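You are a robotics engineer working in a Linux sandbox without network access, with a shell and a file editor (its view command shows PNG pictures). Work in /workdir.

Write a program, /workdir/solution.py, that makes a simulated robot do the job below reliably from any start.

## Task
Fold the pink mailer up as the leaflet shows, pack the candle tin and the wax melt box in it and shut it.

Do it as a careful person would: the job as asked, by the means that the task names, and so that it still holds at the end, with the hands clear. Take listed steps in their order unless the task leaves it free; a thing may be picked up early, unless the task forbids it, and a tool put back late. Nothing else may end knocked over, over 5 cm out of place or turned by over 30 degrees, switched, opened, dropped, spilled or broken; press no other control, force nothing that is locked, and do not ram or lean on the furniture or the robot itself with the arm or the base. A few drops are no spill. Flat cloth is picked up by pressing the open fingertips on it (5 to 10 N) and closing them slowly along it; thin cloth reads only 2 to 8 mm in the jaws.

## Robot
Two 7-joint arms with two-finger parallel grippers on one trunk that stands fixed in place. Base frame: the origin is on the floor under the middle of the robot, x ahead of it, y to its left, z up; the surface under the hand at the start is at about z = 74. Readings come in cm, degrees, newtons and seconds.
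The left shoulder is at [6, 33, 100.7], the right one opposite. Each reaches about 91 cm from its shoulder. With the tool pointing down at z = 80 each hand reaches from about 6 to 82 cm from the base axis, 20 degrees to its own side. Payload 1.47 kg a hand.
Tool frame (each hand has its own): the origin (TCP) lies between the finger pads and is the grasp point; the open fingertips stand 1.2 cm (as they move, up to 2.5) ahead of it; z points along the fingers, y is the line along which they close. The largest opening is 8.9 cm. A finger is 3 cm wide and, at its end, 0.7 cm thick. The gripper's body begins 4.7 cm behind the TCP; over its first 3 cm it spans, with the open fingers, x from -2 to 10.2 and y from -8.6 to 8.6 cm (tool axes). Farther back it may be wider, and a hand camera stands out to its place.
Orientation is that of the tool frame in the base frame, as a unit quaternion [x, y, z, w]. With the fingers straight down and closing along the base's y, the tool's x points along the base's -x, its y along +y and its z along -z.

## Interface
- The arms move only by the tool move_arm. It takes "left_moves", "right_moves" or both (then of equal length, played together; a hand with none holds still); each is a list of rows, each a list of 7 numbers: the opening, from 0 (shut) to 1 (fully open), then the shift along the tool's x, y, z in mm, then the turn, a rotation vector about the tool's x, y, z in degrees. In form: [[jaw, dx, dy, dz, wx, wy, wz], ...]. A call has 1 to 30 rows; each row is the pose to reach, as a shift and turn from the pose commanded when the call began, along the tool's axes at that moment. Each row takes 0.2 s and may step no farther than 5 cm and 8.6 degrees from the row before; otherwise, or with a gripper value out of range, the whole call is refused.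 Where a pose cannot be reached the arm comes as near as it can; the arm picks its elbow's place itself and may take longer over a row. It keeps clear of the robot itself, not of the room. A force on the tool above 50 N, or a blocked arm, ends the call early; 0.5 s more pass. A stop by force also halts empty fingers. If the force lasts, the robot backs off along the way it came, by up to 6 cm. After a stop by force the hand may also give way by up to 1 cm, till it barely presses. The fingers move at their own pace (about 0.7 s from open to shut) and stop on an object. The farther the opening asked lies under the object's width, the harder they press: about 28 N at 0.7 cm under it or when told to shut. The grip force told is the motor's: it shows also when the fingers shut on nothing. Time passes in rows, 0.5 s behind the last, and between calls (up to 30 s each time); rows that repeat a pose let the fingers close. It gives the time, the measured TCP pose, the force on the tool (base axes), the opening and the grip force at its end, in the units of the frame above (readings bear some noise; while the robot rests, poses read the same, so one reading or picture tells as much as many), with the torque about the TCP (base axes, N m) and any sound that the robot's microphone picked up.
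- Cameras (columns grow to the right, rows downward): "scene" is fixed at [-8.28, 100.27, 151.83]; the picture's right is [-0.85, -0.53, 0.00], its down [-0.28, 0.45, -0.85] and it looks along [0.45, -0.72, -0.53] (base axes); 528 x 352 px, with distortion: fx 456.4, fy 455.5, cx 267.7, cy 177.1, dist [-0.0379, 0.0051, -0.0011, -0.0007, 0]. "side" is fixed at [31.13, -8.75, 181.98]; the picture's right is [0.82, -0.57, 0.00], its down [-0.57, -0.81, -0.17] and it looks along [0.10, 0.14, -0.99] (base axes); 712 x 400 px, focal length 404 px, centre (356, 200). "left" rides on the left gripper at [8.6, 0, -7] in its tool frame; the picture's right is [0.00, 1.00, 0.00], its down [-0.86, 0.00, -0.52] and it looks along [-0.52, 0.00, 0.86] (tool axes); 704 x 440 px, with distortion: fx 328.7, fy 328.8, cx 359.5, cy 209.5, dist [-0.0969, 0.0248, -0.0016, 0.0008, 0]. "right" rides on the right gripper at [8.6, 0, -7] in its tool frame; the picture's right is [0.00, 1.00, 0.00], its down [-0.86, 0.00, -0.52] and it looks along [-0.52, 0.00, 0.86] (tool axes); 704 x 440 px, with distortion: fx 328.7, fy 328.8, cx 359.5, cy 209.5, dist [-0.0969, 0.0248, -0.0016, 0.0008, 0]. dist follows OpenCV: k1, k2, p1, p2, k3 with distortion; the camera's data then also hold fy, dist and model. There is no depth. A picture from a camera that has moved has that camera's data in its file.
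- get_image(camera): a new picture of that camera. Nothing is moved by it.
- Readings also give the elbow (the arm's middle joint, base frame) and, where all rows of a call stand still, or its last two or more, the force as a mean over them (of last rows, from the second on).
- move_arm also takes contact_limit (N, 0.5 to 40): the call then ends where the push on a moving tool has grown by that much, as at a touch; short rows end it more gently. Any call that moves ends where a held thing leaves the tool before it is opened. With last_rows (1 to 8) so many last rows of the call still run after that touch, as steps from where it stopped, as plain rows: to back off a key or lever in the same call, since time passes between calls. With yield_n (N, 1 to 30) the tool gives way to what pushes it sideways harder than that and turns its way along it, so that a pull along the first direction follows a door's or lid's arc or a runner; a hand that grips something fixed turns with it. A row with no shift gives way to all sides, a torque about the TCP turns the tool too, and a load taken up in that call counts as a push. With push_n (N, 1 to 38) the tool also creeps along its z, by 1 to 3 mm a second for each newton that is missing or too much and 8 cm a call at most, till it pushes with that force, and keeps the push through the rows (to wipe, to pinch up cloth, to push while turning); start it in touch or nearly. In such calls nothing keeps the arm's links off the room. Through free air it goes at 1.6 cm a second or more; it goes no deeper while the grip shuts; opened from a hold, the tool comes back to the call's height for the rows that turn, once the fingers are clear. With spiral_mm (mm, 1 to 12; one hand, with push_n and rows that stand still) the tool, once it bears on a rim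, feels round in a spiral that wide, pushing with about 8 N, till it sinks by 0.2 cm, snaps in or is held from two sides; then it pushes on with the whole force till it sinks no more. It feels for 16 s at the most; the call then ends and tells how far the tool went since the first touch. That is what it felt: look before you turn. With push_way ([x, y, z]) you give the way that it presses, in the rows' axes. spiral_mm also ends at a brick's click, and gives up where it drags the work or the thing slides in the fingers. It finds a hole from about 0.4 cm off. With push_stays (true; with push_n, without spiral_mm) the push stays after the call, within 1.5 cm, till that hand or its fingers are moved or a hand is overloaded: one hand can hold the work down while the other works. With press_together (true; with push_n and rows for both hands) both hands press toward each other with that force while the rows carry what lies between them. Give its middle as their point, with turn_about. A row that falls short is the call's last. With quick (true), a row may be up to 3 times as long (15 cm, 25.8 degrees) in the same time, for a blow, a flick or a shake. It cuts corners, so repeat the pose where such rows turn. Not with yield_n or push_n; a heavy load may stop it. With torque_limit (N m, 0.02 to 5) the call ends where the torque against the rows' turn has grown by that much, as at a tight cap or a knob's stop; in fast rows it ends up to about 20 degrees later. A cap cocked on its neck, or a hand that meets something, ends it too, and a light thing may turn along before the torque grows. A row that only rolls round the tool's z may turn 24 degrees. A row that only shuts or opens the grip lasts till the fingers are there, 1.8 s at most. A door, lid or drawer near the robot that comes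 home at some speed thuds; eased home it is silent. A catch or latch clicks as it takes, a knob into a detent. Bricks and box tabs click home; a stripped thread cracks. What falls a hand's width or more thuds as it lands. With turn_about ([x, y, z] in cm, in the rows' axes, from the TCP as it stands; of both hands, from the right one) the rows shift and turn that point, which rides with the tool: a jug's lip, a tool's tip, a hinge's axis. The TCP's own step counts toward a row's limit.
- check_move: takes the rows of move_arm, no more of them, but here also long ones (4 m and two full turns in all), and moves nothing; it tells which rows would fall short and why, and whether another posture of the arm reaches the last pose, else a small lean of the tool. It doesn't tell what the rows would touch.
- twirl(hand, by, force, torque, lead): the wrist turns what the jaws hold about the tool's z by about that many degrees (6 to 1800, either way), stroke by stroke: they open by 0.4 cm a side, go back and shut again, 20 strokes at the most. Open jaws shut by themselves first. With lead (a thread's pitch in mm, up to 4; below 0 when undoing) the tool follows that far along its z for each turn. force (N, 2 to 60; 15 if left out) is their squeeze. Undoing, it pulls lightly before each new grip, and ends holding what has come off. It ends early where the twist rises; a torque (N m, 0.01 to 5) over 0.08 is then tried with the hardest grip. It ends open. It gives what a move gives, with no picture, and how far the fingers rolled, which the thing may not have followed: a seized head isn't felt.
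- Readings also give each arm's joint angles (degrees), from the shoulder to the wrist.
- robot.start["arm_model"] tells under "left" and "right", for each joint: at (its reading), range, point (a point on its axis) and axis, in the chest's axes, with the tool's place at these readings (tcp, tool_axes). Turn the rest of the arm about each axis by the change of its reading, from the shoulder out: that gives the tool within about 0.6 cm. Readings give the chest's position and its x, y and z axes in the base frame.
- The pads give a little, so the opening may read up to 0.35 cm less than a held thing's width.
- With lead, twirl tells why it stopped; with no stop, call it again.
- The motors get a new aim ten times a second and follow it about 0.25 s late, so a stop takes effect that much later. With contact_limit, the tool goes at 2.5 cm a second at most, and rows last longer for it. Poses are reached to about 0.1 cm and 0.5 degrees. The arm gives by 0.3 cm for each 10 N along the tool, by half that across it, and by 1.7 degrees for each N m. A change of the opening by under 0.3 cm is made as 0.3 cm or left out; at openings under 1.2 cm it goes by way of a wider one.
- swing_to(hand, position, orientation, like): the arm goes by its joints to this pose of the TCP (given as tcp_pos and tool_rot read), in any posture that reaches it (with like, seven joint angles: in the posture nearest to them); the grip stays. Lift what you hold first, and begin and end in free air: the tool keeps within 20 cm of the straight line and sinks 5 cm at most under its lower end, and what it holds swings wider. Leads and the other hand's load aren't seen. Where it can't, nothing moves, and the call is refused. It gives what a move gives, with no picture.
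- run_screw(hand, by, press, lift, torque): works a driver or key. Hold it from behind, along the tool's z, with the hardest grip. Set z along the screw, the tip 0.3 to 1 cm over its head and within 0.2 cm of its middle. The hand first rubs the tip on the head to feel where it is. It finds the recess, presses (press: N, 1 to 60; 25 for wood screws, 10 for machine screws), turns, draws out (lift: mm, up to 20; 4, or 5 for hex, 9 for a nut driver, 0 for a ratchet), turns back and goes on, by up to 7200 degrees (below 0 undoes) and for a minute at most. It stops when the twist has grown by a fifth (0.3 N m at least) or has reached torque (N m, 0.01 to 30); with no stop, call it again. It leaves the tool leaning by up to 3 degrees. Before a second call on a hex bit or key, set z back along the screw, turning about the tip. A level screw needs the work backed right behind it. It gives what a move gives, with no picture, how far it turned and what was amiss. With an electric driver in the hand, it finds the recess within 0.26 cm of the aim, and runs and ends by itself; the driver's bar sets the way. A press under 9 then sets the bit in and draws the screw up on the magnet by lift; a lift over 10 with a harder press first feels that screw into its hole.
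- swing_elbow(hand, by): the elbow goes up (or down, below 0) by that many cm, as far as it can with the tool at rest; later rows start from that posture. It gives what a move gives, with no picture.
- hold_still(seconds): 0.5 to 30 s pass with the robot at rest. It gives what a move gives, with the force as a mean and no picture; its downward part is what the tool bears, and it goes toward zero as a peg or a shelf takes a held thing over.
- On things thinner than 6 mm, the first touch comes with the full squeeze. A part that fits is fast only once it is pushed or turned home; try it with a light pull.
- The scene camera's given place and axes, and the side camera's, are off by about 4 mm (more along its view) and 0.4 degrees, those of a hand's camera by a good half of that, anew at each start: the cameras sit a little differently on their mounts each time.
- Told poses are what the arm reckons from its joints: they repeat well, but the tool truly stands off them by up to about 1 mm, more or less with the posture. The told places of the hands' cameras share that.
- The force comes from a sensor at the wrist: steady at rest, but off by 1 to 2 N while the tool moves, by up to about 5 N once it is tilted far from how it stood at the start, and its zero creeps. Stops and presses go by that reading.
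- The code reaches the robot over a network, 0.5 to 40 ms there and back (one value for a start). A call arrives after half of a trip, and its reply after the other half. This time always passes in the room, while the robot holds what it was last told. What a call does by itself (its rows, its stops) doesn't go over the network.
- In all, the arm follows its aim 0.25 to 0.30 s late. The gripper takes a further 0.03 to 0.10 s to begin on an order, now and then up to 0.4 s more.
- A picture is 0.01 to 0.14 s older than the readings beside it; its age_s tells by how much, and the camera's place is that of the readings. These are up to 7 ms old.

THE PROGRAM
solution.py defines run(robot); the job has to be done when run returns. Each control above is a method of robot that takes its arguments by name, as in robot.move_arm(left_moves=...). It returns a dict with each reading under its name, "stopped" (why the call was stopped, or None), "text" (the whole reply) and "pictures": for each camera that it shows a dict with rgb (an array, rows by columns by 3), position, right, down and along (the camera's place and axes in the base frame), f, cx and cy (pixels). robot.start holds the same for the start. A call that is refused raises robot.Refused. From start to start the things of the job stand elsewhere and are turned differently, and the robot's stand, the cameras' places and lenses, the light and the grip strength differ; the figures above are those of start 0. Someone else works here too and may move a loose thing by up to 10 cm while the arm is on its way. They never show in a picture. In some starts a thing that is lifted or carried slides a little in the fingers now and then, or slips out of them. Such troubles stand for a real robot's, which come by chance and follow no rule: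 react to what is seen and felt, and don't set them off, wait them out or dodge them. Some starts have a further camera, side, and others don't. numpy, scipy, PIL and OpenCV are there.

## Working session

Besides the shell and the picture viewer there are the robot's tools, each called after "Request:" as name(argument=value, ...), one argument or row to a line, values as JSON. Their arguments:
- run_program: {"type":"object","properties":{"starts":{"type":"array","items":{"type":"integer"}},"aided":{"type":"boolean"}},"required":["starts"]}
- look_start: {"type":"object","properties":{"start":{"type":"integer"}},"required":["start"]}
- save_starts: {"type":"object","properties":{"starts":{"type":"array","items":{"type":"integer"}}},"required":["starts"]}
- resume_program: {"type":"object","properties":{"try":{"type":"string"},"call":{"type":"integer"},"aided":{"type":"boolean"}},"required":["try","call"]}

Start 0 reads:
time: 0.0
left_tcp_pos: [47.51, 20.57, 98.57]
left_tool_rot: [0.0, 1.0, 0.0, 0.0]
left_force: [0.0, 0.0, 0.0]
left_moment: [0.0, 0.0, 0.0]
left_opening: 8.88
left_grasp_force: 0.2
left_joint angles: [35.0, -7.9, -17.4, 122.1, -2.6, 65.4, -161.2]
left_elbow: [7.58, 33.78, 130.41]
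right_tcp_pos: [54.65, -32.36, 102.58]
right_tool_rot: [0.001, 1.0, 0.0, 0.0]
right_force: [0.0, 0.0, 0.0]
right_moment: [0.0, 0.0, 0.0]
right_opening: 8.88
right_grasp_force: 0.0
right_joint angles: [102.2, -29.3, -85.3, 103.9, -29.7, 80.1, -156.7]
right_elbow: [14.09, -45.62, 126.5]
chest position: [0.01, -0.01, 100.69]
chest axes: [[1.0, 0.0, 0.0], [0.0, 1.0, 0.0], [0.0, 0.0, 1.0]]
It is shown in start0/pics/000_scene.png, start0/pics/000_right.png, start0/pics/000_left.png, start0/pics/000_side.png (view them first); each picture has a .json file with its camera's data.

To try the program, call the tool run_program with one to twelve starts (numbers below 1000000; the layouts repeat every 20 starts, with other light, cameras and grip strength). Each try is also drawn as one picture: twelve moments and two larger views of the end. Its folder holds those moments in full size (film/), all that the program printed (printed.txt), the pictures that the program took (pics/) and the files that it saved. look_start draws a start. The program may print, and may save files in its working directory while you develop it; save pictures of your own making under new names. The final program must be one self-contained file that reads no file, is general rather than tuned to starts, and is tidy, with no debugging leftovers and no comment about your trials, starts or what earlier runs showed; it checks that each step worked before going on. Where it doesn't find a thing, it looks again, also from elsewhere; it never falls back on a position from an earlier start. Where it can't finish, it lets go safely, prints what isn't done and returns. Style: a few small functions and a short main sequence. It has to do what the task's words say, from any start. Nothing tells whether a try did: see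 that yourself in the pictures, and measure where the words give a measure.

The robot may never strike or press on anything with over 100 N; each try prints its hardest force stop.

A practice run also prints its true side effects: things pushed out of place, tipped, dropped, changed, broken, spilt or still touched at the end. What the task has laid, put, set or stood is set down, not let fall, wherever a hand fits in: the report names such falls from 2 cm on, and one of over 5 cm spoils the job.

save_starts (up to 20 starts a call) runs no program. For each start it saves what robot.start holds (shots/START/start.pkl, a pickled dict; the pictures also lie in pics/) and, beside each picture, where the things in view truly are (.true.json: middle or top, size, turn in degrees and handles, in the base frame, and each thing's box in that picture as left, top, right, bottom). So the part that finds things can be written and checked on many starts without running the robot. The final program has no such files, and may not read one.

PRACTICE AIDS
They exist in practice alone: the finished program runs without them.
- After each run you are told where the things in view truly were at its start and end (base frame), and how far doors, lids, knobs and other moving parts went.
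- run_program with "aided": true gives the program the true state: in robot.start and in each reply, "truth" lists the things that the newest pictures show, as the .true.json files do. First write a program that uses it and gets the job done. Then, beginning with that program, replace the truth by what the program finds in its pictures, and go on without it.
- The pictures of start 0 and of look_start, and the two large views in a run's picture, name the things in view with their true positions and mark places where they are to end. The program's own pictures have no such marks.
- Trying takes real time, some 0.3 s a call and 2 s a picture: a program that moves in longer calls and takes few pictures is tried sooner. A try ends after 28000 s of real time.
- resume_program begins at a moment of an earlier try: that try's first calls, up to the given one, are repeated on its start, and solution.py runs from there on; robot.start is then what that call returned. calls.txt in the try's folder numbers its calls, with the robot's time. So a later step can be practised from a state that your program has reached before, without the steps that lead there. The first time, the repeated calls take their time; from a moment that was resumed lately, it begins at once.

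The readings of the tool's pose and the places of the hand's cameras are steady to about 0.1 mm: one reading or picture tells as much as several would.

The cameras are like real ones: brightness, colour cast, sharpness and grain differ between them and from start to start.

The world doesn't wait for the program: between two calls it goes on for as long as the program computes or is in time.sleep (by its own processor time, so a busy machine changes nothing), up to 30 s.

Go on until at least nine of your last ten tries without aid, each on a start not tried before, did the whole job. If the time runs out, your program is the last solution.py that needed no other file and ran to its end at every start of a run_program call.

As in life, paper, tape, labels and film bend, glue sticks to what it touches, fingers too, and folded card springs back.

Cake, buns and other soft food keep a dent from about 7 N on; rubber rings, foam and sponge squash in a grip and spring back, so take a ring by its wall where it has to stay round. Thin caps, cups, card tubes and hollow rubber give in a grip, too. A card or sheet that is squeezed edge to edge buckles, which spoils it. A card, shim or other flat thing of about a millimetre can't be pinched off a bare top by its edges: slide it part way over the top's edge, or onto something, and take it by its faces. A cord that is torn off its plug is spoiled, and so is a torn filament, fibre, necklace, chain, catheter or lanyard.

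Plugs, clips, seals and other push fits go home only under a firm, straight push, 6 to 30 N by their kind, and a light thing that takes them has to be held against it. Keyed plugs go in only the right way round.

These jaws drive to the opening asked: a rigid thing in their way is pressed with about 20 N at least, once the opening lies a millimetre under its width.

```bash
cd /workdir; ls -laR . | head -50; for f in start0/pics/*.json; do echo $f; cat $f; echo; done; nproc; python3 -V
```

```text
.:
total 16
drwxr-xr-x  4 agent agent 4096 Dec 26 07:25 .
drwxr-xr-x 22 root  root  4096 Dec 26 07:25 ..
drwxr-xr-x  2 agent agent 4096 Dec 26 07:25 pics
drwxr-xr-x  3 agent agent 4096 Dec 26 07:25 start0

./pics:
total 8
drwxr-xr-x 2 agent agent 4096 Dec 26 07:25 .
drwxr-xr-x 4 agent agent 4096 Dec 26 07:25 ..

./start0:
total 12
drwxr-xr-x 3 agent agent 4096 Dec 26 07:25 .
drwxr-xr-x 4 agent agent 4096 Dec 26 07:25 ..
drwxr-xr-x 2 agent agent 4096 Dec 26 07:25 pics

./start0/pics:
total 1456
drwxr-xr-x 2 agent agent   4096 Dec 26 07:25 .
drwxr-xr-x 3 agent agent   4096 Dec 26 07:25 ..
-rw-r--r-- 1 agent agent    273 Jan  1  1970 000_left.json
-rw-r--r-- 1 agent agent 408473 Jan  1  1970 000_left.png
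-rw-r--r-- 1 agent agent    274 Jan  1  1970 000_right.json
-rw-r--r-- 1 agent agent 350090 Jan  1  1970 000_right.png
-rw-r--r-- 1 agent agent    276 Jan  1  1970 000_scene.json
-rw-r--r-- 1 agent agent 315007 Jan  1  1970 000_scene.png
-rw-r--r-- 1 agent agent    195 Jan  1  1970 000_side.json
-rw-r--r-- 1 agent agent 387881 Jan  1  1970 000_side.png
start0/pics/000_left.json
{"position": [38.99, 20.6, 105.57], "right": [-0.0009, 1.0, -0.0019], "down": [0.8546, 0.0018, 0.5192], "along": [0.5192, -0.0011, -0.8546], "f": 328.7, "cx": 359.5, "cy": 209.5, "fy": 328.8, "dist": [-0.0969, 0.0248, -0.0016, 0.0008, 0], "model": "radial", "age_s": 0.032}
start0/pics/000_right.json
{"position": [46.12, -32.38, 109.61], "right": [0.0012, 1.0, -0.0012], "down": [0.8547, -0.0005, 0.5192], "along": [0.5192, -0.0017, -0.8547], "f": 328.7, "cx": 359.5, "cy": 209.5, "fy": 328.8, "dist": [-0.0969, 0.0248, -0.0016, 0.0008, 0], "model": "radial", "age_s": 0.02}
start0/pics/000_scene.json
{"position": [-8.28, 100.27, 151.83], "right": [-0.8455, -0.534, 0.0], "down": [-0.2838, 0.4494, -0.847], "along": [0.4523, -0.7161, -0.5315], "f": 456.4, "cx": 267.7, "cy": 177.1, "fy": 455.5, "dist": [-0.0379, 0.0051, -0.0011, -0.0007, 0], "model": "radial", "age_s": 0.092}
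start0/pics/000_side.json
{"position": [31.13, -8.75, 181.98], "right": [0.8182, -0.575, 0.0], "down": [-0.5667, -0.8064, -0.1694], "along": [0.0974, 0.1386, -0.9855], "f": 403.7, "cx": 356.0, "cy": 200.0, "age_s": 0.062}
2
Python 3.13.15
```

View /workdir/start0/pics/000_scene.png

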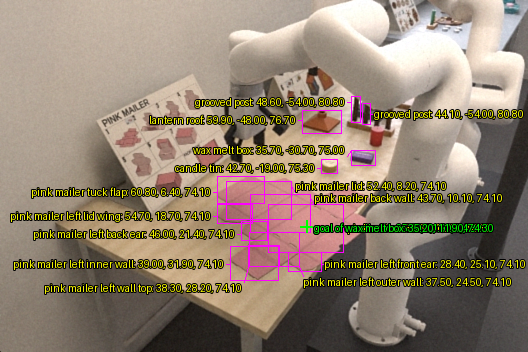

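View /workdir/start0/pics/000_side.png

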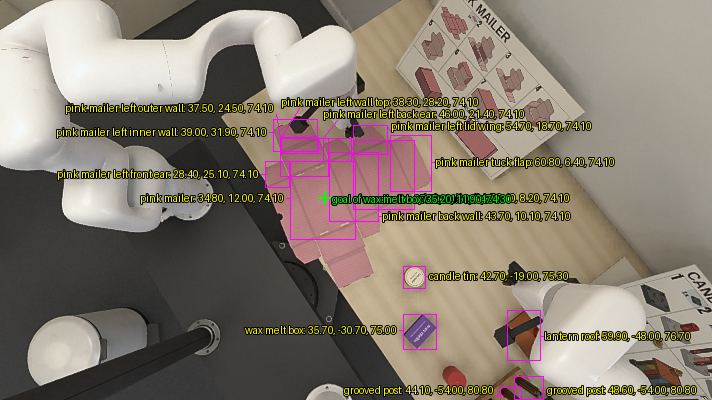

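View /workdir/start0/pics/000_left.png

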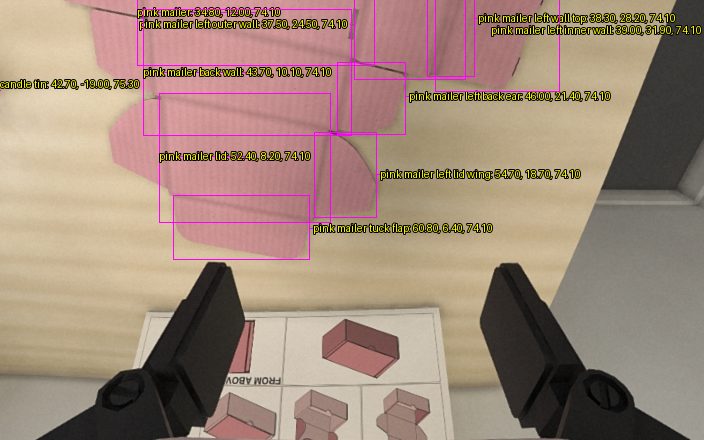

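View /workdir/start0/pics/000_right.png

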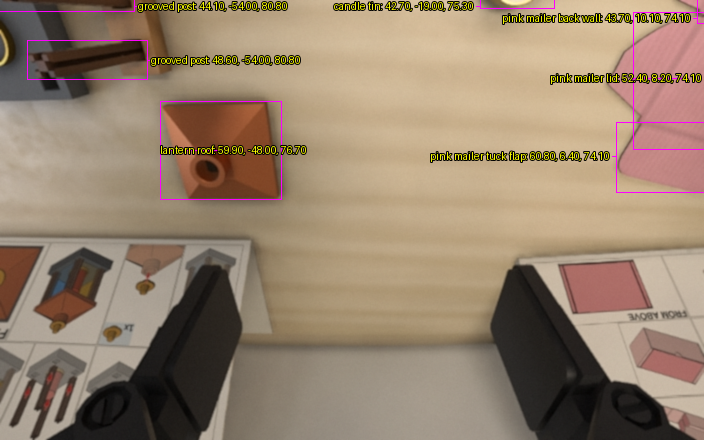

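Request:
save_starts(
  starts=[0,1,2,3,4,5,6,7,8,9,10,11,12,13,14,15,16,17,18,19],
)

```text
shots/0: start.pkl, pics/000_scene.true.json, pics/000_right.true.json, pics/000_left.true.json, pics/000_side.true.json
shots/1: start.pkl, pics/000_scene.true.json, pics/000_right.true.json, pics/000_left.true.json, pics/000_side.true.json
shots/2: start.pkl, pics/000_scene.true.json, pics/000_right.true.json, pics/000_left.true.json, pics/000_side.true.json
shots/3: start.pkl, pics/000_scene.true.json, pics/000_right.true.json, pics/000_left.true.json, pics/000_side.true.json
shots/4: start.pkl, pics/000_scene.true.json, pics/000_right.true.json, pics/000_left.true.json, pics/000_side.true.json
shots/5: start.pkl, pics/000_scene.true.json, pics/000_right.true.json, pics/000_left.true.json, pics/000_side.true.json
shots/6: start.pkl, pics/000_scene.true.json, pics/000_right.true.json, pics/000_left.true.json, pics/000_side.true.json
shots/7: start.pkl, pics/000_scene.true.json, pics/000_right.true.json, pics/000_left.true.json, pics/000_side.true.json
shots/8: start.pkl, pics/000_scene.true.json, pics/000_right.true.json, pics/000_left.true.json, pics/000_side.true.json
shots/9: start.pkl, pics/000_scene.true.json, pics/000_right.true.json, pics/000_left.true.json, pics/000_side.true.json
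shots/10: start.pkl, pics/000_scene.true.json, pics/000_right.true.json, pics/000_left.true.json, pics/000_side.true.json
shots/11: start.pkl, pics/000_scene.true.json, pics/000_right.true.json, pics/000_left.true.json, pics/000_side.true.json
shots/12: start.pkl, pics/000_scene.true.json, pics/000_right.true.json, pics/000_left.true.json, pics/000_side.true.json
shots/13: start.pkl, pics/000_scene.true.json, pics/000_right.true.json, pics/000_left.true.json, pics/000_side.true.json
shots/14: start.pkl, pics/000_scene.true.json, pics/000_right.true.json, pics/000_left.true.json, pics/000_side.true.json
shots/15: start.pkl, pics/000_scene.true.json, pics/000_right.true.json, pics/000_left.true.json, pics/000_side.true.json
shots/16: start.pkl, pics/000_scene.true.json, pics/000_right.true.json, pics/000_left.true.json, pics/000_side.true.json
shots/17: start.pkl, pics/000_scene.true.json, pics/000_right.true.json, pics/000_left.true.json, pics/000_side.true.json
shots/18: start.pkl, pics/000_scene.true.json, pics/000_right.true.json, pics/000_left.true.json, pics/000_side.true.json
shots/19: start.pkl, pics/000_scene.true.json, pics/000_right.true.json, pics/000_left.true.json, pics/000_side.true.json
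```

```bash
cd /workdir; ls -R shots/0; python3 -c "
import json,pickle
for c in ['scene','side']:
    d=json.load(open(f'shots/0/pics/000_{c}.true.json'))
    print(c,type(d))
    for t in d if isinstance(d,list) else d.items(): print(t)
s=pickle.load(open('shots/0/start.pkl','rb'))
for k,v in s.items():
    if k!='pictures': print(k,v)
print({k:{a:(b if a!='rgb' else b.shape) for a,b in v.items()} for k,v in s['pictures'].items()})
"; pip list 2>/dev/null
```

```text
shots/0:
pics
start.pkl

shots/0/pics:
000_left.json
000_left.png
000_left.true.json
000_right.json
000_right.png
000_right.true.json
000_scene.json
000_scene.png
000_scene.true.json
000_side.json
000_side.png
000_side.true.json
scene <class 'dict'>
('time_s', 0.0)
('things', [{'name': 'pink mailer', 'centre': [34.8, 12.0, 74.1], 'size': [18.6, 11.3, 0.3], 'yaw': -102.0, 'tilt': 0, 'foot_top_z': [74.0, 74.3], 'box': [268, 204, 343, 252]}, {'name': 'candle tin', 'centre': [42.7, -19.0, 75.3], 'size': [5.4, 5.4, 2.6], 'yaw': -169.0, 'tilt': 0, 'foot_top_z': [74.0, 76.5], 'box': [321, 159, 337, 173]}, {'name': 'pink mailer inside', 'top': [35.2, 11.9, 74.3], 'size': [14.2, 8.6], 'yaw': -102.0}, {'name': 'wax melt box', 'centre': [35.7, -30.7, 75.0], 'size': [7.2, 4.6, 2.0], 'yaw': -170.0, 'tilt': 0, 'foot_top_z': [74.0, 76.0], 'box': [351, 150, 375, 165]}, {'name': 'pink mailer left back ear', 'centre': [46.0, 21.4, 74.1], 'handles': [[46.0, 23.3, 74.1]], 'moves': 'turns', 'axis': [0.98, -0.21, 0.0], 'pivot': [45.6, 18.9, 74.1], 'now': 0.0, 'shut_open': [90.0, 0.0], 'box': [241, 221, 267, 240]}, {'name': 'pink mailer left lid wing', 'centre': [54.7, 18.7, 74.1], 'handles': [[56.3, 21.1, 74.1]], 'moves': 'turns', 'axis': [0.98, -0.21, 0.0], 'pivot': [54.0, 16.3, 74.1], 'now': 0.0, 'shut_open': [90.0, 0.0], 'box':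 [217, 204, 252, 223]}, {'name': 'pink mailer left outer wall', 'centre': [37.5, 24.5, 74.1], 'moves': 'turns', 'axis': [0.98, -0.21, 0.0], 'pivot': [36.7, 21.1, 74.1], 'now': -0.0, 'shut_open': [90.0, 0.0], 'box': [249, 232, 299, 266]}, {'name': 'pink mailer back wall', 'centre': [43.7, 10.1, 74.1], 'moves': 'turns', 'axis': [-0.21, -0.98, 0.0], 'pivot': [40.3, 10.8, 74.1], 'now': -0.0, 'shut_open': [90.0, 0.0], 'box': [250, 194, 310, 232]}, {'name': 'pink mailer left wall top', 'centre': [38.3, 28.2, 74.1], 'moves': 'turns', 'axis': [0.98, -0.21, 0.0], 'pivot': [38.2, 27.9, 74.1], 'now': 0.0, 'shut_open': [90.0, 0.0], 'box': [248, 245, 279, 266]}, {'name': 'pink mailer lid', 'centre': [52.4, 8.2, 74.1], 'moves': 'turns', 'axis': [-0.21, -0.98, 0.0], 'pivot': [47.0, 9.4, 74.1], 'now': -0.0, 'shut_open': [90.0, 0.0], 'box': [226, 181, 291, 219]}, {'name': 'pink mailer left inner wall', 'centre': [39.0, 31.9, 74.1], 'handles': [[39.6, 34.4, 74.1]], 'moves': 'turns', 'axis': [0.98, -0.21, 0.0], 'pivot': [38.3, 28.5, 74.1], 'now': 0.0, 'shut_open': [90.0, 0.0], 'box': [230, 246, 278, 280]}, {'name': 'pink mailer tuck flap', 'centre': [60.8, 6.4, 74.1], 'handles': [[63.0, 5.9, 74.1]], 'moves': 'turns', 'axis': [-0.21, -0.98, 0.0], 'pivot': [57.8, 7.1, 74.1], 'now': -0.0, 'shut_open': [90.0, 0.0], 'box': [217, 176, 264, 203]}, {'name': 'pink mailer left front ear', 'centre': [28.4, 25.1, 74.1], 'handles': [[29.2, 27.0, 74.1]], 'moves': 'turns', 'axis': [0.98, -0.21, 0.0], 'pivot': [27.7, 22.7, 74.1], 'now': -0.0, 'shut_open': [90.0, 0.0], 'box': [288, 252, 321, 271]}, {'name': 'grooved post', 'centre': [48.6, -54.0, 80.8], 'size': [1.6, 1.6, 12.4], 'yaw': -90.0, 'tilt': 0, 'foot_top_z': [74.6, 87.0], 'box': [351, 96, 360, 122]}, {'name': 'lantern roof', 'centre': [59.9, -48.0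, 76.7], 'size': [11.2, 11.2, 5.5], 'yaw': -90.0, 'tilt': 0, 'foot_top_z': [74.0, 79.5], 'box': [302, 110, 341, 133]}, {'name': 'grooved post', 'centre': [44.1, -54.0, 80.8], 'size': [1.6, 1.6, 12.4], 'yaw': -90.0, 'tilt': 0, 'foot_top_z': [74.6, 87.0], 'box': [362, 103, 370, 124]}])
side <class 'dict'>
('time_s', 0.0)
('things', [{'name': 'pink mailer', 'centre': [34.8, 12.0, 74.1], 'size': [18.6, 11.3, 0.3], 'yaw': -102.0, 'tilt': 0, 'foot_top_z': [74.0, 74.3], 'box': [290, 161, 355, 239]}, {'name': 'candle tin', 'centre': [42.7, -19.0, 75.3], 'size': [5.4, 5.4, 2.6], 'yaw': -169.0, 'tilt': 0, 'foot_top_z': [74.0, 76.5], 'box': [403, 266, 425, 288]}, {'name': 'pink mailer inside', 'top': [35.2, 11.9, 74.3], 'size': [14.2, 8.6], 'yaw': -102.0}, {'name': 'wax melt box', 'centre': [35.7, -30.7, 75.0], 'size': [7.2, 4.6, 2.0], 'yaw': -170.0, 'tilt': 0, 'foot_top_z': [74.0, 76.0], 'box': [403, 314, 436, 349]}, {'name': 'pink mailer left back ear', 'centre': [46.0, 21.4, 74.1], 'handles': [[46.0, 23.3, 74.1]], 'moves': 'turns', 'axis': [0.98, -0.21, 0.0], 'pivot': [45.6, 18.9, 74.1], 'now': 0.0, 'shut_open': [90.0, 0.0], 'box': [323, 138, 351, 161]}, {'name': 'pink mailer left lid wing', 'centre': [54.7, 18.7, 74.1], 'handles': [[56.3, 21.1, 74.1]], 'moves': 'turns', 'axis': [0.98, -0.21, 0.0], 'pivot': [54.0, 16.3, 74.1], 'now': 0.0, 'shut_open': [90.0, 0.0], 'box': [353, 125, 387, 154]}, {'name': 'pink mailer left outer wall', 'centre': [37.5, 24.5, 74.1], 'moves': 'turns', 'axis': [0.98, -0.21, 0.0], 'pivot': [36.7, 21.1, 74.1], 'now': -0.0, 'shut_open': [90.0, 0.0], 'box': [280, 138, 328, 176]}, {'name': 'pink mailer back wall', 'centre': [43.7, 10.1, 74.1], 'moves': 'turns', 'axis': [-0.21, -0.98, 0.0], 'pivot': [40.3, 10.8, 74.1], 'now': -0.0, 'shut_open': [90.0, 0.0],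 'box': [329, 152, 378, 221]}, {'name': 'pink mailer left wall top', 'centre': [38.3, 28.2, 74.1], 'moves': 'turns', 'axis': [0.98, -0.21, 0.0], 'pivot': [38.2, 27.9, 74.1], 'now': 0.0, 'shut_open': [90.0, 0.0], 'box': [281, 137, 318, 153]}, {'name': 'pink mailer lid', 'centre': [52.4, 8.2, 74.1], 'moves': 'turns', 'axis': [-0.21, -0.98, 0.0], 'pivot': [47.0, 9.4, 74.1], 'now': -0.0, 'shut_open': [90.0, 0.0], 'box': [353, 140, 414, 209]}, {'name': 'pink mailer left inner wall', 'centre': [39.0, 31.9, 74.1], 'handles': [[39.6, 34.4, 74.1]], 'moves': 'turns', 'axis': [0.98, -0.21, 0.0], 'pivot': [38.3, 28.5, 74.1], 'now': 0.0, 'shut_open': [90.0, 0.0], 'box': [273, 119, 317, 151]}, {'name': 'pink mailer tuck flap', 'centre': [60.8, 6.4, 74.1], 'handles': [[63.0, 5.9, 74.1]], 'moves': 'turns', 'axis': [-0.21, -0.98, 0.0], 'pivot': [57.8, 7.1, 74.1], 'now': -0.0, 'shut_open': [90.0, 0.0], 'box': [390, 135, 431, 191]}, {'name': 'pink mailer left front ear', 'centre': [28.4, 25.1, 74.1], 'handles': [[29.2, 27.0, 74.1]], 'moves': 'turns', 'axis': [0.98, -0.21, 0.0], 'pivot': [27.7, 22.7, 74.1], 'now': -0.0, 'shut_open': [90.0, 0.0], 'box': [265, 161, 289, 187]}, {'name': 'grooved post', 'centre': [48.6, -54.0, 80.8], 'size': [1.6, 1.6, 12.4], 'yaw': -90.0, 'tilt': 0, 'foot_top_z': [74.6, 87.0], 'box': [514, 376, 543, 399]}, {'name': 'lantern roof', 'centre': [59.9, -48.0, 76.7], 'size': [11.2, 11.2, 5.5], 'yaw': -90.0, 'tilt': 0, 'foot_top_z': [74.0, 79.5], 'box': [507, 310, 540, 360]}, {'name': 'grooved post', 'centre': [44.1, -54.0, 80.8], 'size': [1.6, 1.6, 12.4], 'yaw': -90.0, 'tilt': 0, 'foot_top_z': [74.6, 87.0], 'box': [500, 387, 521, 400]}])
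stopped None
text time: 0.0
left_tcp_pos: [47.51, 20.57, 98.57]
left_tool_rot: [0.0, 1.0, 0.0, 0.0]
left_force: [0.0, 0.0, 0.0]
left_moment: [0.0, 0.0, 0.0]
left_opening: 8.88
left_grasp_force: 0.2
left_joint angles: [35.0, -7.9, -17.4, 122.1, -2.6, 65.4, -161.2]
left_elbow: [7.58, 33.78, 130.41]
right_tcp_pos: [54.65, -32.36, 102.58]
right_tool_rot: [0.001, 1.0, 0.0, 0.0]
right_force: [0.0, 0.0, 0.0]
right_moment: [0.0, 0.0, 0.0]
right_opening: 8.88
right_grasp_force: 0.0
right_joint angles: [102.2, -29.3, -85.3, 103.9, -29.7, 80.1, -156.7]
right_elbow: [14.09, -45.62, 126.5]
chest position: [0.01, -0.01, 100.69]
chest axes: [[1.0, 0.0, 0.0], [0.0, 1.0, 0.0], [0.0, 0.0, 1.0]]
time 0.0
left_tcp_pos [47.51, 20.57, 98.57]
left_tool_rot [0.0, 1.0, 0.0, 0.0]
left_force [0.0, 0.0, 0.0]
left_moment [0.0, 0.0, 0.0]
left_opening 8.88
left_grasp_force 0.2
left_joint angles [35.0, -7.9, -17.4, 122.1, -2.6, 65.4, -161.2]
left_elbow [7.58, 33.78, 130.41]
right_tcp_pos [54.65, -32.36, 102.58]
right_tool_rot [0.001, 1.0, 0.0, 0.0]
right_force [0.0, 0.0, 0.0]
right_moment [0.0, 0.0, 0.0]
right_opening 8.88
right_grasp_force 0.0
right_joint angles [102.2, -29.3, -85.3, 103.9, -29.7, 80.1, -156.7]
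right_elbow [14.09, -45.62, 126.5]
chest position [0.01, -0.01, 100.69]
chest axes [[1.0, 0.0, 0.0], [0.0, 1.0, 0.0], [0.0, 0.0, 1.0]]
arm_model {'left': {'at': [34.99, -7.94, -17.44, 122.14, -2.57, 65.43, -161.2], 'range': [[-175.0, 175.0], [-116.0, 118.0], [-175.0, 175.0], [-3.0, 181.0], [-175.0, 175.0], [-95.0, 178.0], [-175.0, 175.0]], 'point': [[6.0, 33.0, 0.0], [6.0, 33.0, 0.0], [2.68, 35.32, 29.02], [7.65, 33.77, 29.71], [40.3, 23.03, 22.53], [40.3, 23.03, 22.53], [47.5, 20.57, 12.84]], 'axis': [[0.0, 0.0, -1.0], [0.5734, 0.8193, 0.0], [0.1132, -0.0793, -0.9904], [0.3039, 0.9518, -0.0414], [-0.8612, 0.293, 0.4152], [0.3219, 0.9468, -0.0006], [-0.0003, 0.0007, 1.0]], 'slides': [False, False, False, False, False, False, False], 'tcp': [47.51, 20.56, -2.14], 'tool_axes': [[-1.0, -0.0004, -0.0003], [-0.0004, 1.0, -0.0007], [0.0003, -0.0007, -1.0]]}, 'right': {'at': [102.18, -29.33, -85.27, 103.92, -29.7, 80.12, -156.73], 'range': [[-175.0, 175.0], [-116.0, 118.0], [-175.0, 175.0], [-3.0, 181.0], [-175.0, 175.0], [-95.0, 178.0], [-175.0, 175.0]], 'point': [[6.0, -33.0, 0.0], [6.0, -33.0, 0.0], [9.03, -47.03, 25.54], [14.06, -45.56, 25.76], [47.66, -35.37, 26.55], [47.66, -35.37, 26.55], [54.65, -32.37, 16.85]], 'axis': [[0.0, 0.0, 1.0], [-0.9775, -0.211, 0.0], [0.1033, -0.4788, 0.8718], [-0.2638, 0.8319, 0.4882], [0.906, 0.3875, -0.1706], [-0.3932, 0.9194, 0.0], [0.0008, 0.0004, -1.0]], 'slides': [False, False, False, False, False, False, False], 'tcp': [54.67, -32.37, 1.87], 'tool_axes': [[-1.0, 0.0019, -0.0008], [0.0019, 1.0, 0.0004], [0.0008, 0.0004, -1.0]]}}
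{'scene': {'position': array([ -8.28, 100.27, 151.83]), 'right': array([-0.8455, -0.534 ,  0.    ]), 'down': array([-0.2838,  0.4494, -0.847 ]), 'along': array([ 0.4523, -0.7161, -0.5315]), 'f': 456.4, 'cx': 267.7, 'cy': 177.1, 'fy': 455.5, 'dist': array([-0.0379,  0.0051, -0.0011, -0.0007,  0.    ]), 'model': 'radial', 'age_s': 0.092, 'rgb': (352, 528, 3)}, 'right': {'position': array([ 46.12, -32.38, 109.61]), 'right': array([ 0.0012,  1.    , -0.0012]), 'down': array([ 8.547e-01, -5.000e-04,  5.192e-01]), 'along': array([ 0.5192, -0.0017, -0.8547]), 'f': 328.7, 'cx': 359.5, 'cy': 209.5, 'fy': 328.8, 'dist': array([-0.0969,  0.0248, -0.0016,  0.0008,  0.    ]), 'model': 'radial', 'age_s': 0.02, 'rgb': (440, 704, 3)}, 'left': {'position': array([ 38.99,  20.6 , 105.57]), 'right': array([-9.0e-04,  1.0e+00, -1.9e-03]), 'down': array([0.8546, 0.0018, 0.5192]), 'along': array([ 0.5192, -0.0011, -0.8546]), 'f': 328.7, 'cx': 359.5, 'cy': 209.5, 'fy': 328.8, 'dist': array([-0.0969,  0.0248, -0.0016,  0.0008,  0.    ]), 'model': 'radial', 'age_s': 0.032, 'rgb': (440, 704, 3)}, 'side': {'position': array([ 31.13,  -8.75, 181.98]), 'right': array([ 0.8182, -0.575 ,  0.    ]), 'down': array([-0.5667, -0.8064, -0.1694]), 'along': array([ 0.0974,  0.1386, -0.9855]), 'f': 403.7, 'cx': 356.0, 'cy': 200.0, 'age_s': 0.062, 'rgb': (400, 712, 3)}}
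```

```bash
cd /workdir; mkdir -p v; python3 -c "
import json,pickle,glob,numpy as np,cv2
from PIL import Image
S=[pickle.load(open(f'shots/{i}/start.pkl','rb')) for i in range(20)]
for i,s in enumerate(S):
    T={}
    for f in glob.glob(f'shots/{i}/pics/*.true.json'):
        for t in json.load(open(f))['things']: T[t['name']]=t
    m=T.get('pink mailer',{})
    print(i,list(s['pictures']),{k:v['rgb'].shape[:2] for k,v in s['pictures'].items()},s['left_tcp_pos'],s['right_tcp_pos'],s['chest position'])
    for n in ['pink mailer','pink mailer inside','candle tin','wax melt box']:
        t=T.get(n,{}); print('    ',n,t.get('centre',t.get('top')),t.get('size'),t.get('yaw'))
    print('    ',[n for n in T if not n.startswith('pink') and n not in('candle tin','wax melt box')])
for k in range(2):
    ims=[cv2.resize(S[i]['pictures']['scene']['rgb'],(528,352)) for i in range(k*10,k*10+10)]+[np.zeros((352,528,3),np.uint8)]*2
    Image.fromarray(np.vstack([np.hstack(ims[r*3:r*3+3]) for r in range(4)])).save(f'v/scene{k}.png')
"; python3 -c "import mujoco" 
```

```text
0 ['scene', 'right', 'left', 'side'] {'scene': (352, 528), 'right': (440, 704), 'left': (440, 704), 'side': (400, 712)} [47.51, 20.57, 98.57] [54.65, -32.36, 102.58] [0.01, -0.01, 100.69]
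     pink mailer [34.8, 12.0, 74.1] [18.6, 11.3, 0.3] -102.0
     pink mailer inside [35.2, 11.9, 74.3] [14.2, 8.6] -102.0
     candle tin [42.7, -19.0, 75.3] [5.4, 5.4, 2.6] -169.0
     wax melt box [35.7, -30.7, 75.0] [7.2, 4.6, 2.0] -170.0
     ['grooved post', 'lantern roof']
1 ['scene', 'right', 'left', 'side'] {'scene': (352, 528), 'right': (440, 704), 'left': (440, 704), 'side': (400, 712)} [48.85, 41.46, 101.05] [45.61, -7.85, 101.66] [-0.01, -0.0, 100.7]
     pink mailer [37.1, 20.9, 74.1] [18.6, 11.3, 0.3] -58.0
     pink mailer inside [37.5, 21.1, 74.3] [14.2, 8.6] -58.0
     candle tin [31.9, -3.4, 75.3] [5.4, 5.4, 2.6] -163.0
     wax melt box [61.8, 5.3, 75.0] [7.2, 4.6, 2.0] -104.0
     ['red pillar candle']
2 ['scene', 'right', 'left', 'side'] {'scene': (352, 528), 'right': (440, 704), 'left': (440, 704), 'side': (400, 712)} [46.45, 26.49, 101.34] [37.6, -10.96, 107.67] [-0.0, -0.0, 100.69]
     pink mailer [37.0, 17.2, 74.1] [18.6, 11.3, 0.3] -124.0
     pink mailer inside [37.4, 17.0, 74.3] [14.2, 8.6] -124.0
     candle tin [37.6, -17.4, 75.3] [5.4, 5.4, 2.6] -113.0
     wax melt box [57.3, -11.2, 75.0] [7.2, 4.6, 2.0] -14.0
     []
3 ['scene', 'right', 'left', 'side'] {'scene': (352, 528), 'right': (440, 704), 'left': (440, 704), 'side': (400, 712)} [49.29, 20.62, 99.86] [60.54, -25.69, 97.92] [-0.01, -0.0, 100.69]
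     pink mailer [33.7, 13.7, 74.1] [18.6, 11.3, 0.3] -107.0
     pink mailer inside [34.1, 13.5, 74.3] [14.2, 8.6] -107.0
     candle tin [28.4, -18.3, 75.3] [5.4, 5.4, 2.6] -98.0
     wax melt box [37.5, -13.2, 75.0] [7.2, 4.6, 2.0] -47.0
     ['lantern roof', 'grooved post', 'leaflet']
4 ['scene', 'right', 'left', 'side'] {'scene': (352, 528), 'right': (440, 704), 'left': (440, 704), 'side': (400, 712)} [40.33, 22.66, 107.47] [38.21, -8.6, 107.53] [0.01, 0.0, 100.69]
     pink mailer [39.5, 19.5, 74.1] [18.6, 11.3, 0.3] -118.0
     pink mailer inside [39.8, 19.3, 74.3] [14.2, 8.6] -118.0
     candle tin [46.0, -11.5, 75.3] [5.4, 5.4, 2.6] 74.0
     wax melt box [53.5, -22.2, 75.0] [7.2, 4.6, 2.0] -32.0
     []
5 ['scene', 'right', 'left', 'side'] {'scene': (352, 528), 'right': (440, 704), 'left': (440, 704), 'side': (400, 712)} [56.16, 32.11, 101.94] [37.76, -10.34, 106.25] [-0.01, 0.0, 100.71]
     pink mailer [42.3, 14.7, 74.1] [18.6, 11.3, 0.3] -68.0
     pink mailer inside [42.6, 14.8, 74.3] [14.2, 8.6] -68.0
     candle tin [46.0, -13.8, 75.3] [5.4, 5.4, 2.6] 143.0
     wax melt box [36.0, -8.9, 75.0] [7.2, 4.6, 2.0] 107.0
     []
6 ['scene', 'right', 'left', 'side'] {'scene': (352, 528), 'right': (440, 704), 'left': (440, 704), 'side': (400, 712)} [36.98, 27.87, 107.84] [48.7, -8.21, 100.52] [0.0, -0.01, 100.67]
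     pink mailer [38.9, 25.4, 74.1] [18.6, 11.3, 0.3] -128.0
     pink mailer inside [39.2, 25.1, 74.3] [14.2, 8.6] -128.0
     candle tin [39.2, -11.4, 75.3] [5.4, 5.4, 2.6] 171.0
     wax melt box [50.3, -7.8, 75.0] [7.2, 4.6, 2.0] -5.0
     ['red pillar candle']
7 ['scene', 'right', 'left', 'side'] {'scene': (352, 528), 'right': (440, 704), 'left': (440, 704), 'side': (400, 712)} [38.09, 9.17, 106.95] [53.92, -30.94, 100.06] [0.01, 0.01, 100.68]
     pink mailer [34.7, 5.0, 74.1] [18.6, 11.3, 0.3] -85.0
     pink mailer inside [35.1, 5.0, 74.3] [14.2, 8.6] -85.0
     candle tin [47.1, -19.7, 75.3] [5.4, 5.4, 2.6] -72.0
     wax melt box [33.5, -30.1, 75.0] [7.2, 4.6, 2.0] 132.0
     ['lantern roof', 'red pillar candle', 'grooved post']
8 ['scene', 'right', 'left', 'side'] {'scene': (352, 528), 'right': (440, 704), 'left': (440, 704), 'side': (400, 712)} [45.13, 26.84, 101.99] [45.33, -9.14, 102.96] [-0.01, -0.0, 100.69]
     pink mailer [32.7, 17.1, 74.1] [18.6, 11.3, 0.3] -84.0
     pink mailer inside [33.1, 17.1, 74.3] [14.2, 8.6] -84.0
     candle tin [36.3, -13.2, 75.3] [5.4, 5.4, 2.6] -56.0
     wax melt box [52.3, -5.0, 75.0] [7.2, 4.6, 2.0] -87.0
     []
9 ['scene', 'right', 'left', 'side'] {'scene': (352, 528), 'right': (440, 704), 'left': (440, 704), 'side': (400, 712)} [39.19, 24.7, 108.1] [44.0, -14.27, 105.32] [-0.01, -0.0, 100.71]
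     pink mailer [39.6, 17.5, 74.1] [18.6, 11.3, 0.3] -87.0
     pink mailer inside [40.0, 17.5, 74.3] [14.2, 8.6] -87.0
     candle tin [43.9, -16.3, 75.3] [5.4, 5.4, 2.6] 21.0
     wax melt box [65.0, -4.6, 75.0] [7.2, 4.6, 2.0] -135.0
     ['red pillar candle']
10 ['scene', 'right', 'left', 'side'] {'scene': (352, 528), 'right': (440, 704), 'left': (440, 704), 'side': (400, 712)} [43.78, 14.78, 105.94] [56.43, -33.91, 103.37] [0.01, -0.01, 100.68]
     pink mailer [44.6, 2.1, 74.1] [18.6, 11.3, 0.3] -94.0
     pink mailer inside [45.0, 2.1, 74.3] [14.2, 8.6] -94.0
     candle tin [60.6, -27.4, 75.3] [5.4, 5.4, 2.6] 86.0
     wax melt box [62.7, -16.9, 75.0] [7.2, 4.6, 2.0] -20.0
     ['grooved post', 'lantern roof']
11 ['scene', 'right', 'left', 'side'] {'scene': (352, 528), 'right': (440, 704), 'left': (440, 704), 'side': (400, 712)} [49.27, 38.74, 99.05] [46.16, -2.84, 105.55] [-0.01, -0.0, 100.7]
     pink mailer [36.4, 23.0, 74.1] [18.6, 11.3, 0.3] -70.0
     pink mailer inside [36.7, 23.1, 74.3] [14.2, 8.6] -70.0
     candle tin [57.9, 8.4, 75.3] [5.4, 5.4, 2.6] 80.0
     wax melt box [51.4, -16.0, 75.0] [7.2, 4.6, 2.0] 52.0
     []
12 ['scene', 'right', 'left', 'side'] {'scene': (352, 528), 'right': (440, 704), 'left': (440, 704), 'side': (400, 712)} [50.8, 40.08, 106.56] [51.63, -6.81, 103.12] [-0.01, -0.01, 100.7]
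     pink mailer [36.9, 20.5, 74.1] [18.6, 11.3, 0.3] -77.0
     pink mailer inside [37.3, 20.6, 74.3] [14.2, 8.6] -77.0
     candle tin [30.8, -1.6, 75.3] [5.4, 5.4, 2.6] -97.0
     wax melt box [34.6, -19.0, 75.0] [7.2, 4.6, 2.0] 8.0
     []
13 ['scene', 'right', 'left', 'side'] {'scene': (352, 528), 'right': (440, 704), 'left': (440, 704), 'side': (400, 712)} [44.86, 29.05, 104.55] [44.98, -11.06, 99.63] [-0.01, 0.01, 100.72]
     pink mailer [37.6, 18.8, 74.1] [18.6, 11.3, 0.3] -74.0
     pink mailer inside [38.0, 18.9, 74.3] [14.2, 8.6] -74.0
     candle tin [58.3, -2.2, 75.3] [5.4, 5.4, 2.6] -8.0
     wax melt box [31.1, -21.4, 75.0] [7.2, 4.6, 2.0] -34.0
     []
14 ['scene', 'right', 'left', 'side'] {'scene': (352, 528), 'right': (440, 704), 'left': (440, 704), 'side': (400, 712)} [40.35, 35.02, 105.1] [53.38, -7.25, 104.73] [0.01, -0.0, 100.71]
     pink mailer [41.7, 26.0, 74.1] [18.6, 11.3, 0.3] -76.0
     pink mailer inside [42.0, 26.1, 74.3] [14.2, 8.6] -76.0
     candle tin [58.6, -13.1, 75.3] [5.4, 5.4, 2.6] -72.0
     wax melt box [48.6, -10.5, 75.0] [7.2, 4.6, 2.0] 150.0
     []
15 ['scene', 'right', 'left', 'side'] {'scene': (352, 528), 'right': (440, 704), 'left': (440, 704), 'side': (400, 712)} [47.62, 24.15, 101.61] [61.17, -26.37, 97.61] [-0.01, 0.02, 100.71]
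     pink mailer [53.4, 21.4, 74.1] [18.6, 11.3, 0.3] -86.0
     pink mailer inside [53.8, 21.4, 74.3] [14.2, 8.6] -86.0
     candle tin [53.7, -14.2, 75.3] [5.4, 5.4, 2.6] -74.0
     wax melt box [66.3, -24.4, 75.0] [7.2, 4.6, 2.0] 98.0
     ['red pillar candle', 'grooved post', 'lantern roof']
16 ['scene', 'right', 'left', 'side'] {'scene': (352, 528), 'right': (440, 704), 'left': (440, 704), 'side': (400, 712)} [43.11, 16.93, 106.72] [40.06, -23.23, 105.22] [0.01, 0.01, 100.71]
     pink mailer [33.8, 10.5, 74.1] [18.6, 11.3, 0.3] -100.0
     pink mailer inside [34.2, 10.4, 74.3] [14.2, 8.6] -100.0
     candle tin [31.8, -26.0, 75.3] [5.4, 5.4, 2.6] 49.0
     wax melt box [43.0, -22.6, 75.0] [7.2, 4.6, 2.0] -169.0
     ['red pillar candle']
17 ['scene', 'right', 'left', 'side'] {'scene': (352, 528), 'right': (440, 704), 'left': (440, 704), 'side': (400, 712)} [40.87, 21.88, 108.12] [37.88, -9.89, 108.01] [-0.0, 0.01, 100.71]
     pink mailer [41.7, 15.8, 74.1] [18.6, 11.3, 0.3] -60.0
     pink mailer inside [42.1, 16.0, 74.3] [14.2, 8.6] -60.0
     candle tin [46.8, -12.0, 75.3] [5.4, 5.4, 2.6] 165.0
     wax melt box [61.0, -11.0, 75.0] [7.2, 4.6, 2.0] 42.0
     []
18 ['scene', 'right', 'left', 'side'] {'scene': (352, 528), 'right': (440, 704), 'left': (440, 704), 'side': (400, 712)} [42.77, 47.72, 102.49] [46.01, -4.98, 97.36] [0.0, -0.01, 100.69]
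     pink mailer [34.2, 26.0, 74.1] [18.6, 11.3, 0.3] -95.0
     pink mailer inside [34.5, 26.0, 74.3] [14.2, 8.6] -95.0
     candle tin [46.3, 1.1, 75.3] [5.4, 5.4, 2.6] -3.0
     wax melt box [31.0, -9.4, 75.0] [7.2, 4.6, 2.0] -93.0
     ['red pillar candle']
19 ['scene', 'right', 'left', 'side'] {'scene': (352, 528), 'right': (440, 704), 'left': (440, 704), 'side': (400, 712)} [41.7, 19.94, 103.97] [56.43, -28.27, 99.34] [-0.0, 0.0, 100.72]
     pink mailer [42.1, 11.2, 74.1] [18.6, 11.3, 0.3] -82.0
     pink mailer inside [42.5, 11.2, 74.3] [14.2, 8.6] -82.0
     candle tin [33.5, -20.5, 75.3] [5.4, 5.4, 2.6] -38.0
     wax melt box [53.2, -18.7, 75.0] [7.2, 4.6, 2.0] -15.0
     ['grooved post', 'lantern roof', 'red pillar candle', 'post holder']
```

View /workdir/v/scene0.png

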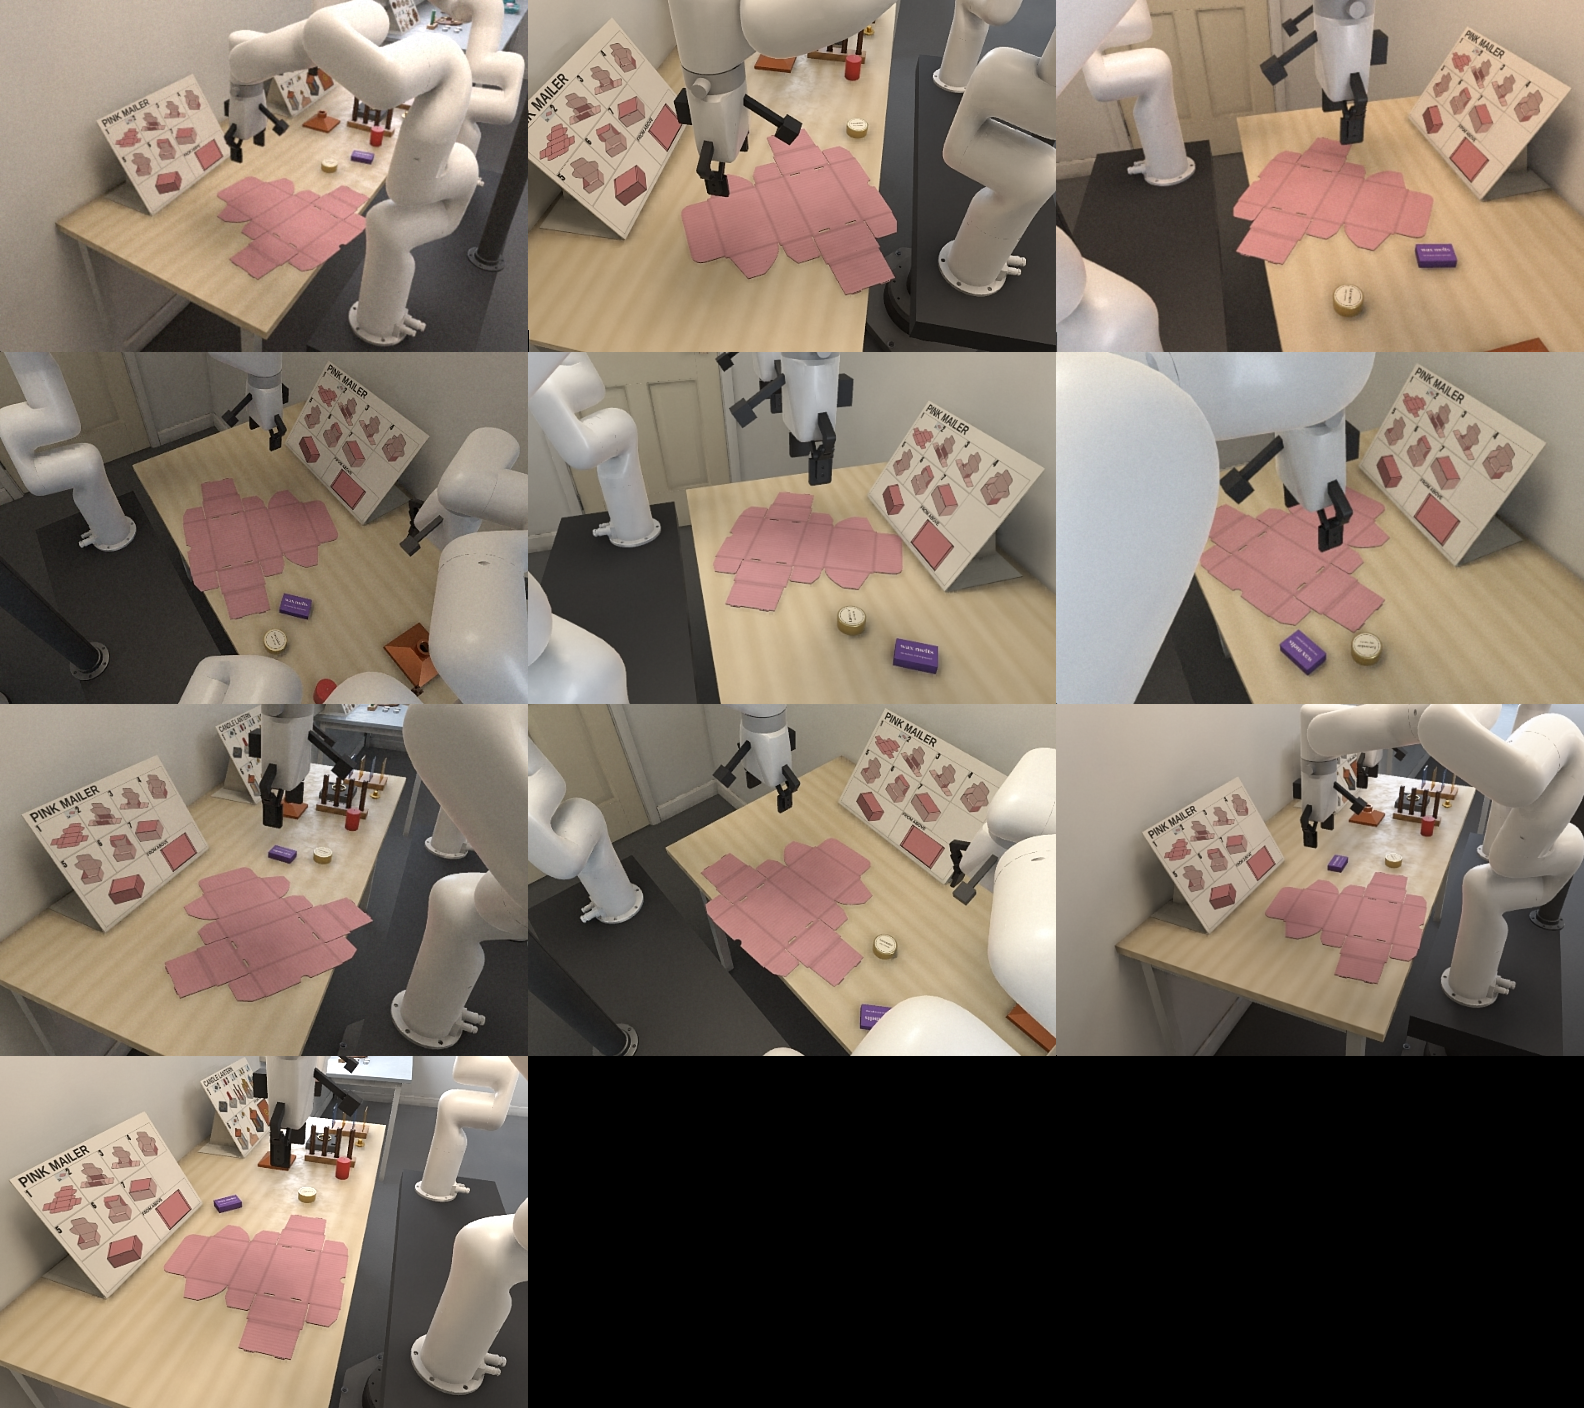

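```bash
cd /workdir; python3 -c "
import json,pickle,glob,numpy as np,cv2
from PIL import Image
S=[pickle.load(open(f'shots/{i}/start.pkl','rb')) for i in range(20)]
for k in range(2):
    ims=[cv2.resize(S[i]['pictures']['side']['rgb'],(600,337)) for i in range(k*10,k*10+10)]+[np.zeros((337,600,3),np.uint8)]*2
    Image.fromarray(np.vstack([np.hstack(ims[r*3:r*3+3]) for r in range(4)])).save(f'v/side{k}.png')
"; python3 -m pip list 2>/dev/null; python3 -c "import matplotlib"; which gcc g++
```

```text
Traceback (most recent call last):
  File "<string>", line 1, in <module>
    import matplotlib
ModuleNotFoundError: No module named 'matplotlib'
which: no gcc in (/usr/local/sbin:/usr/local/bin:/usr/sbin:/usr/bin:/sbin:/bin)
which: no g++ in (/usr/local/sbin:/usr/local/bin:/usr/sbin:/usr/bin:/sbin:/bin)
```

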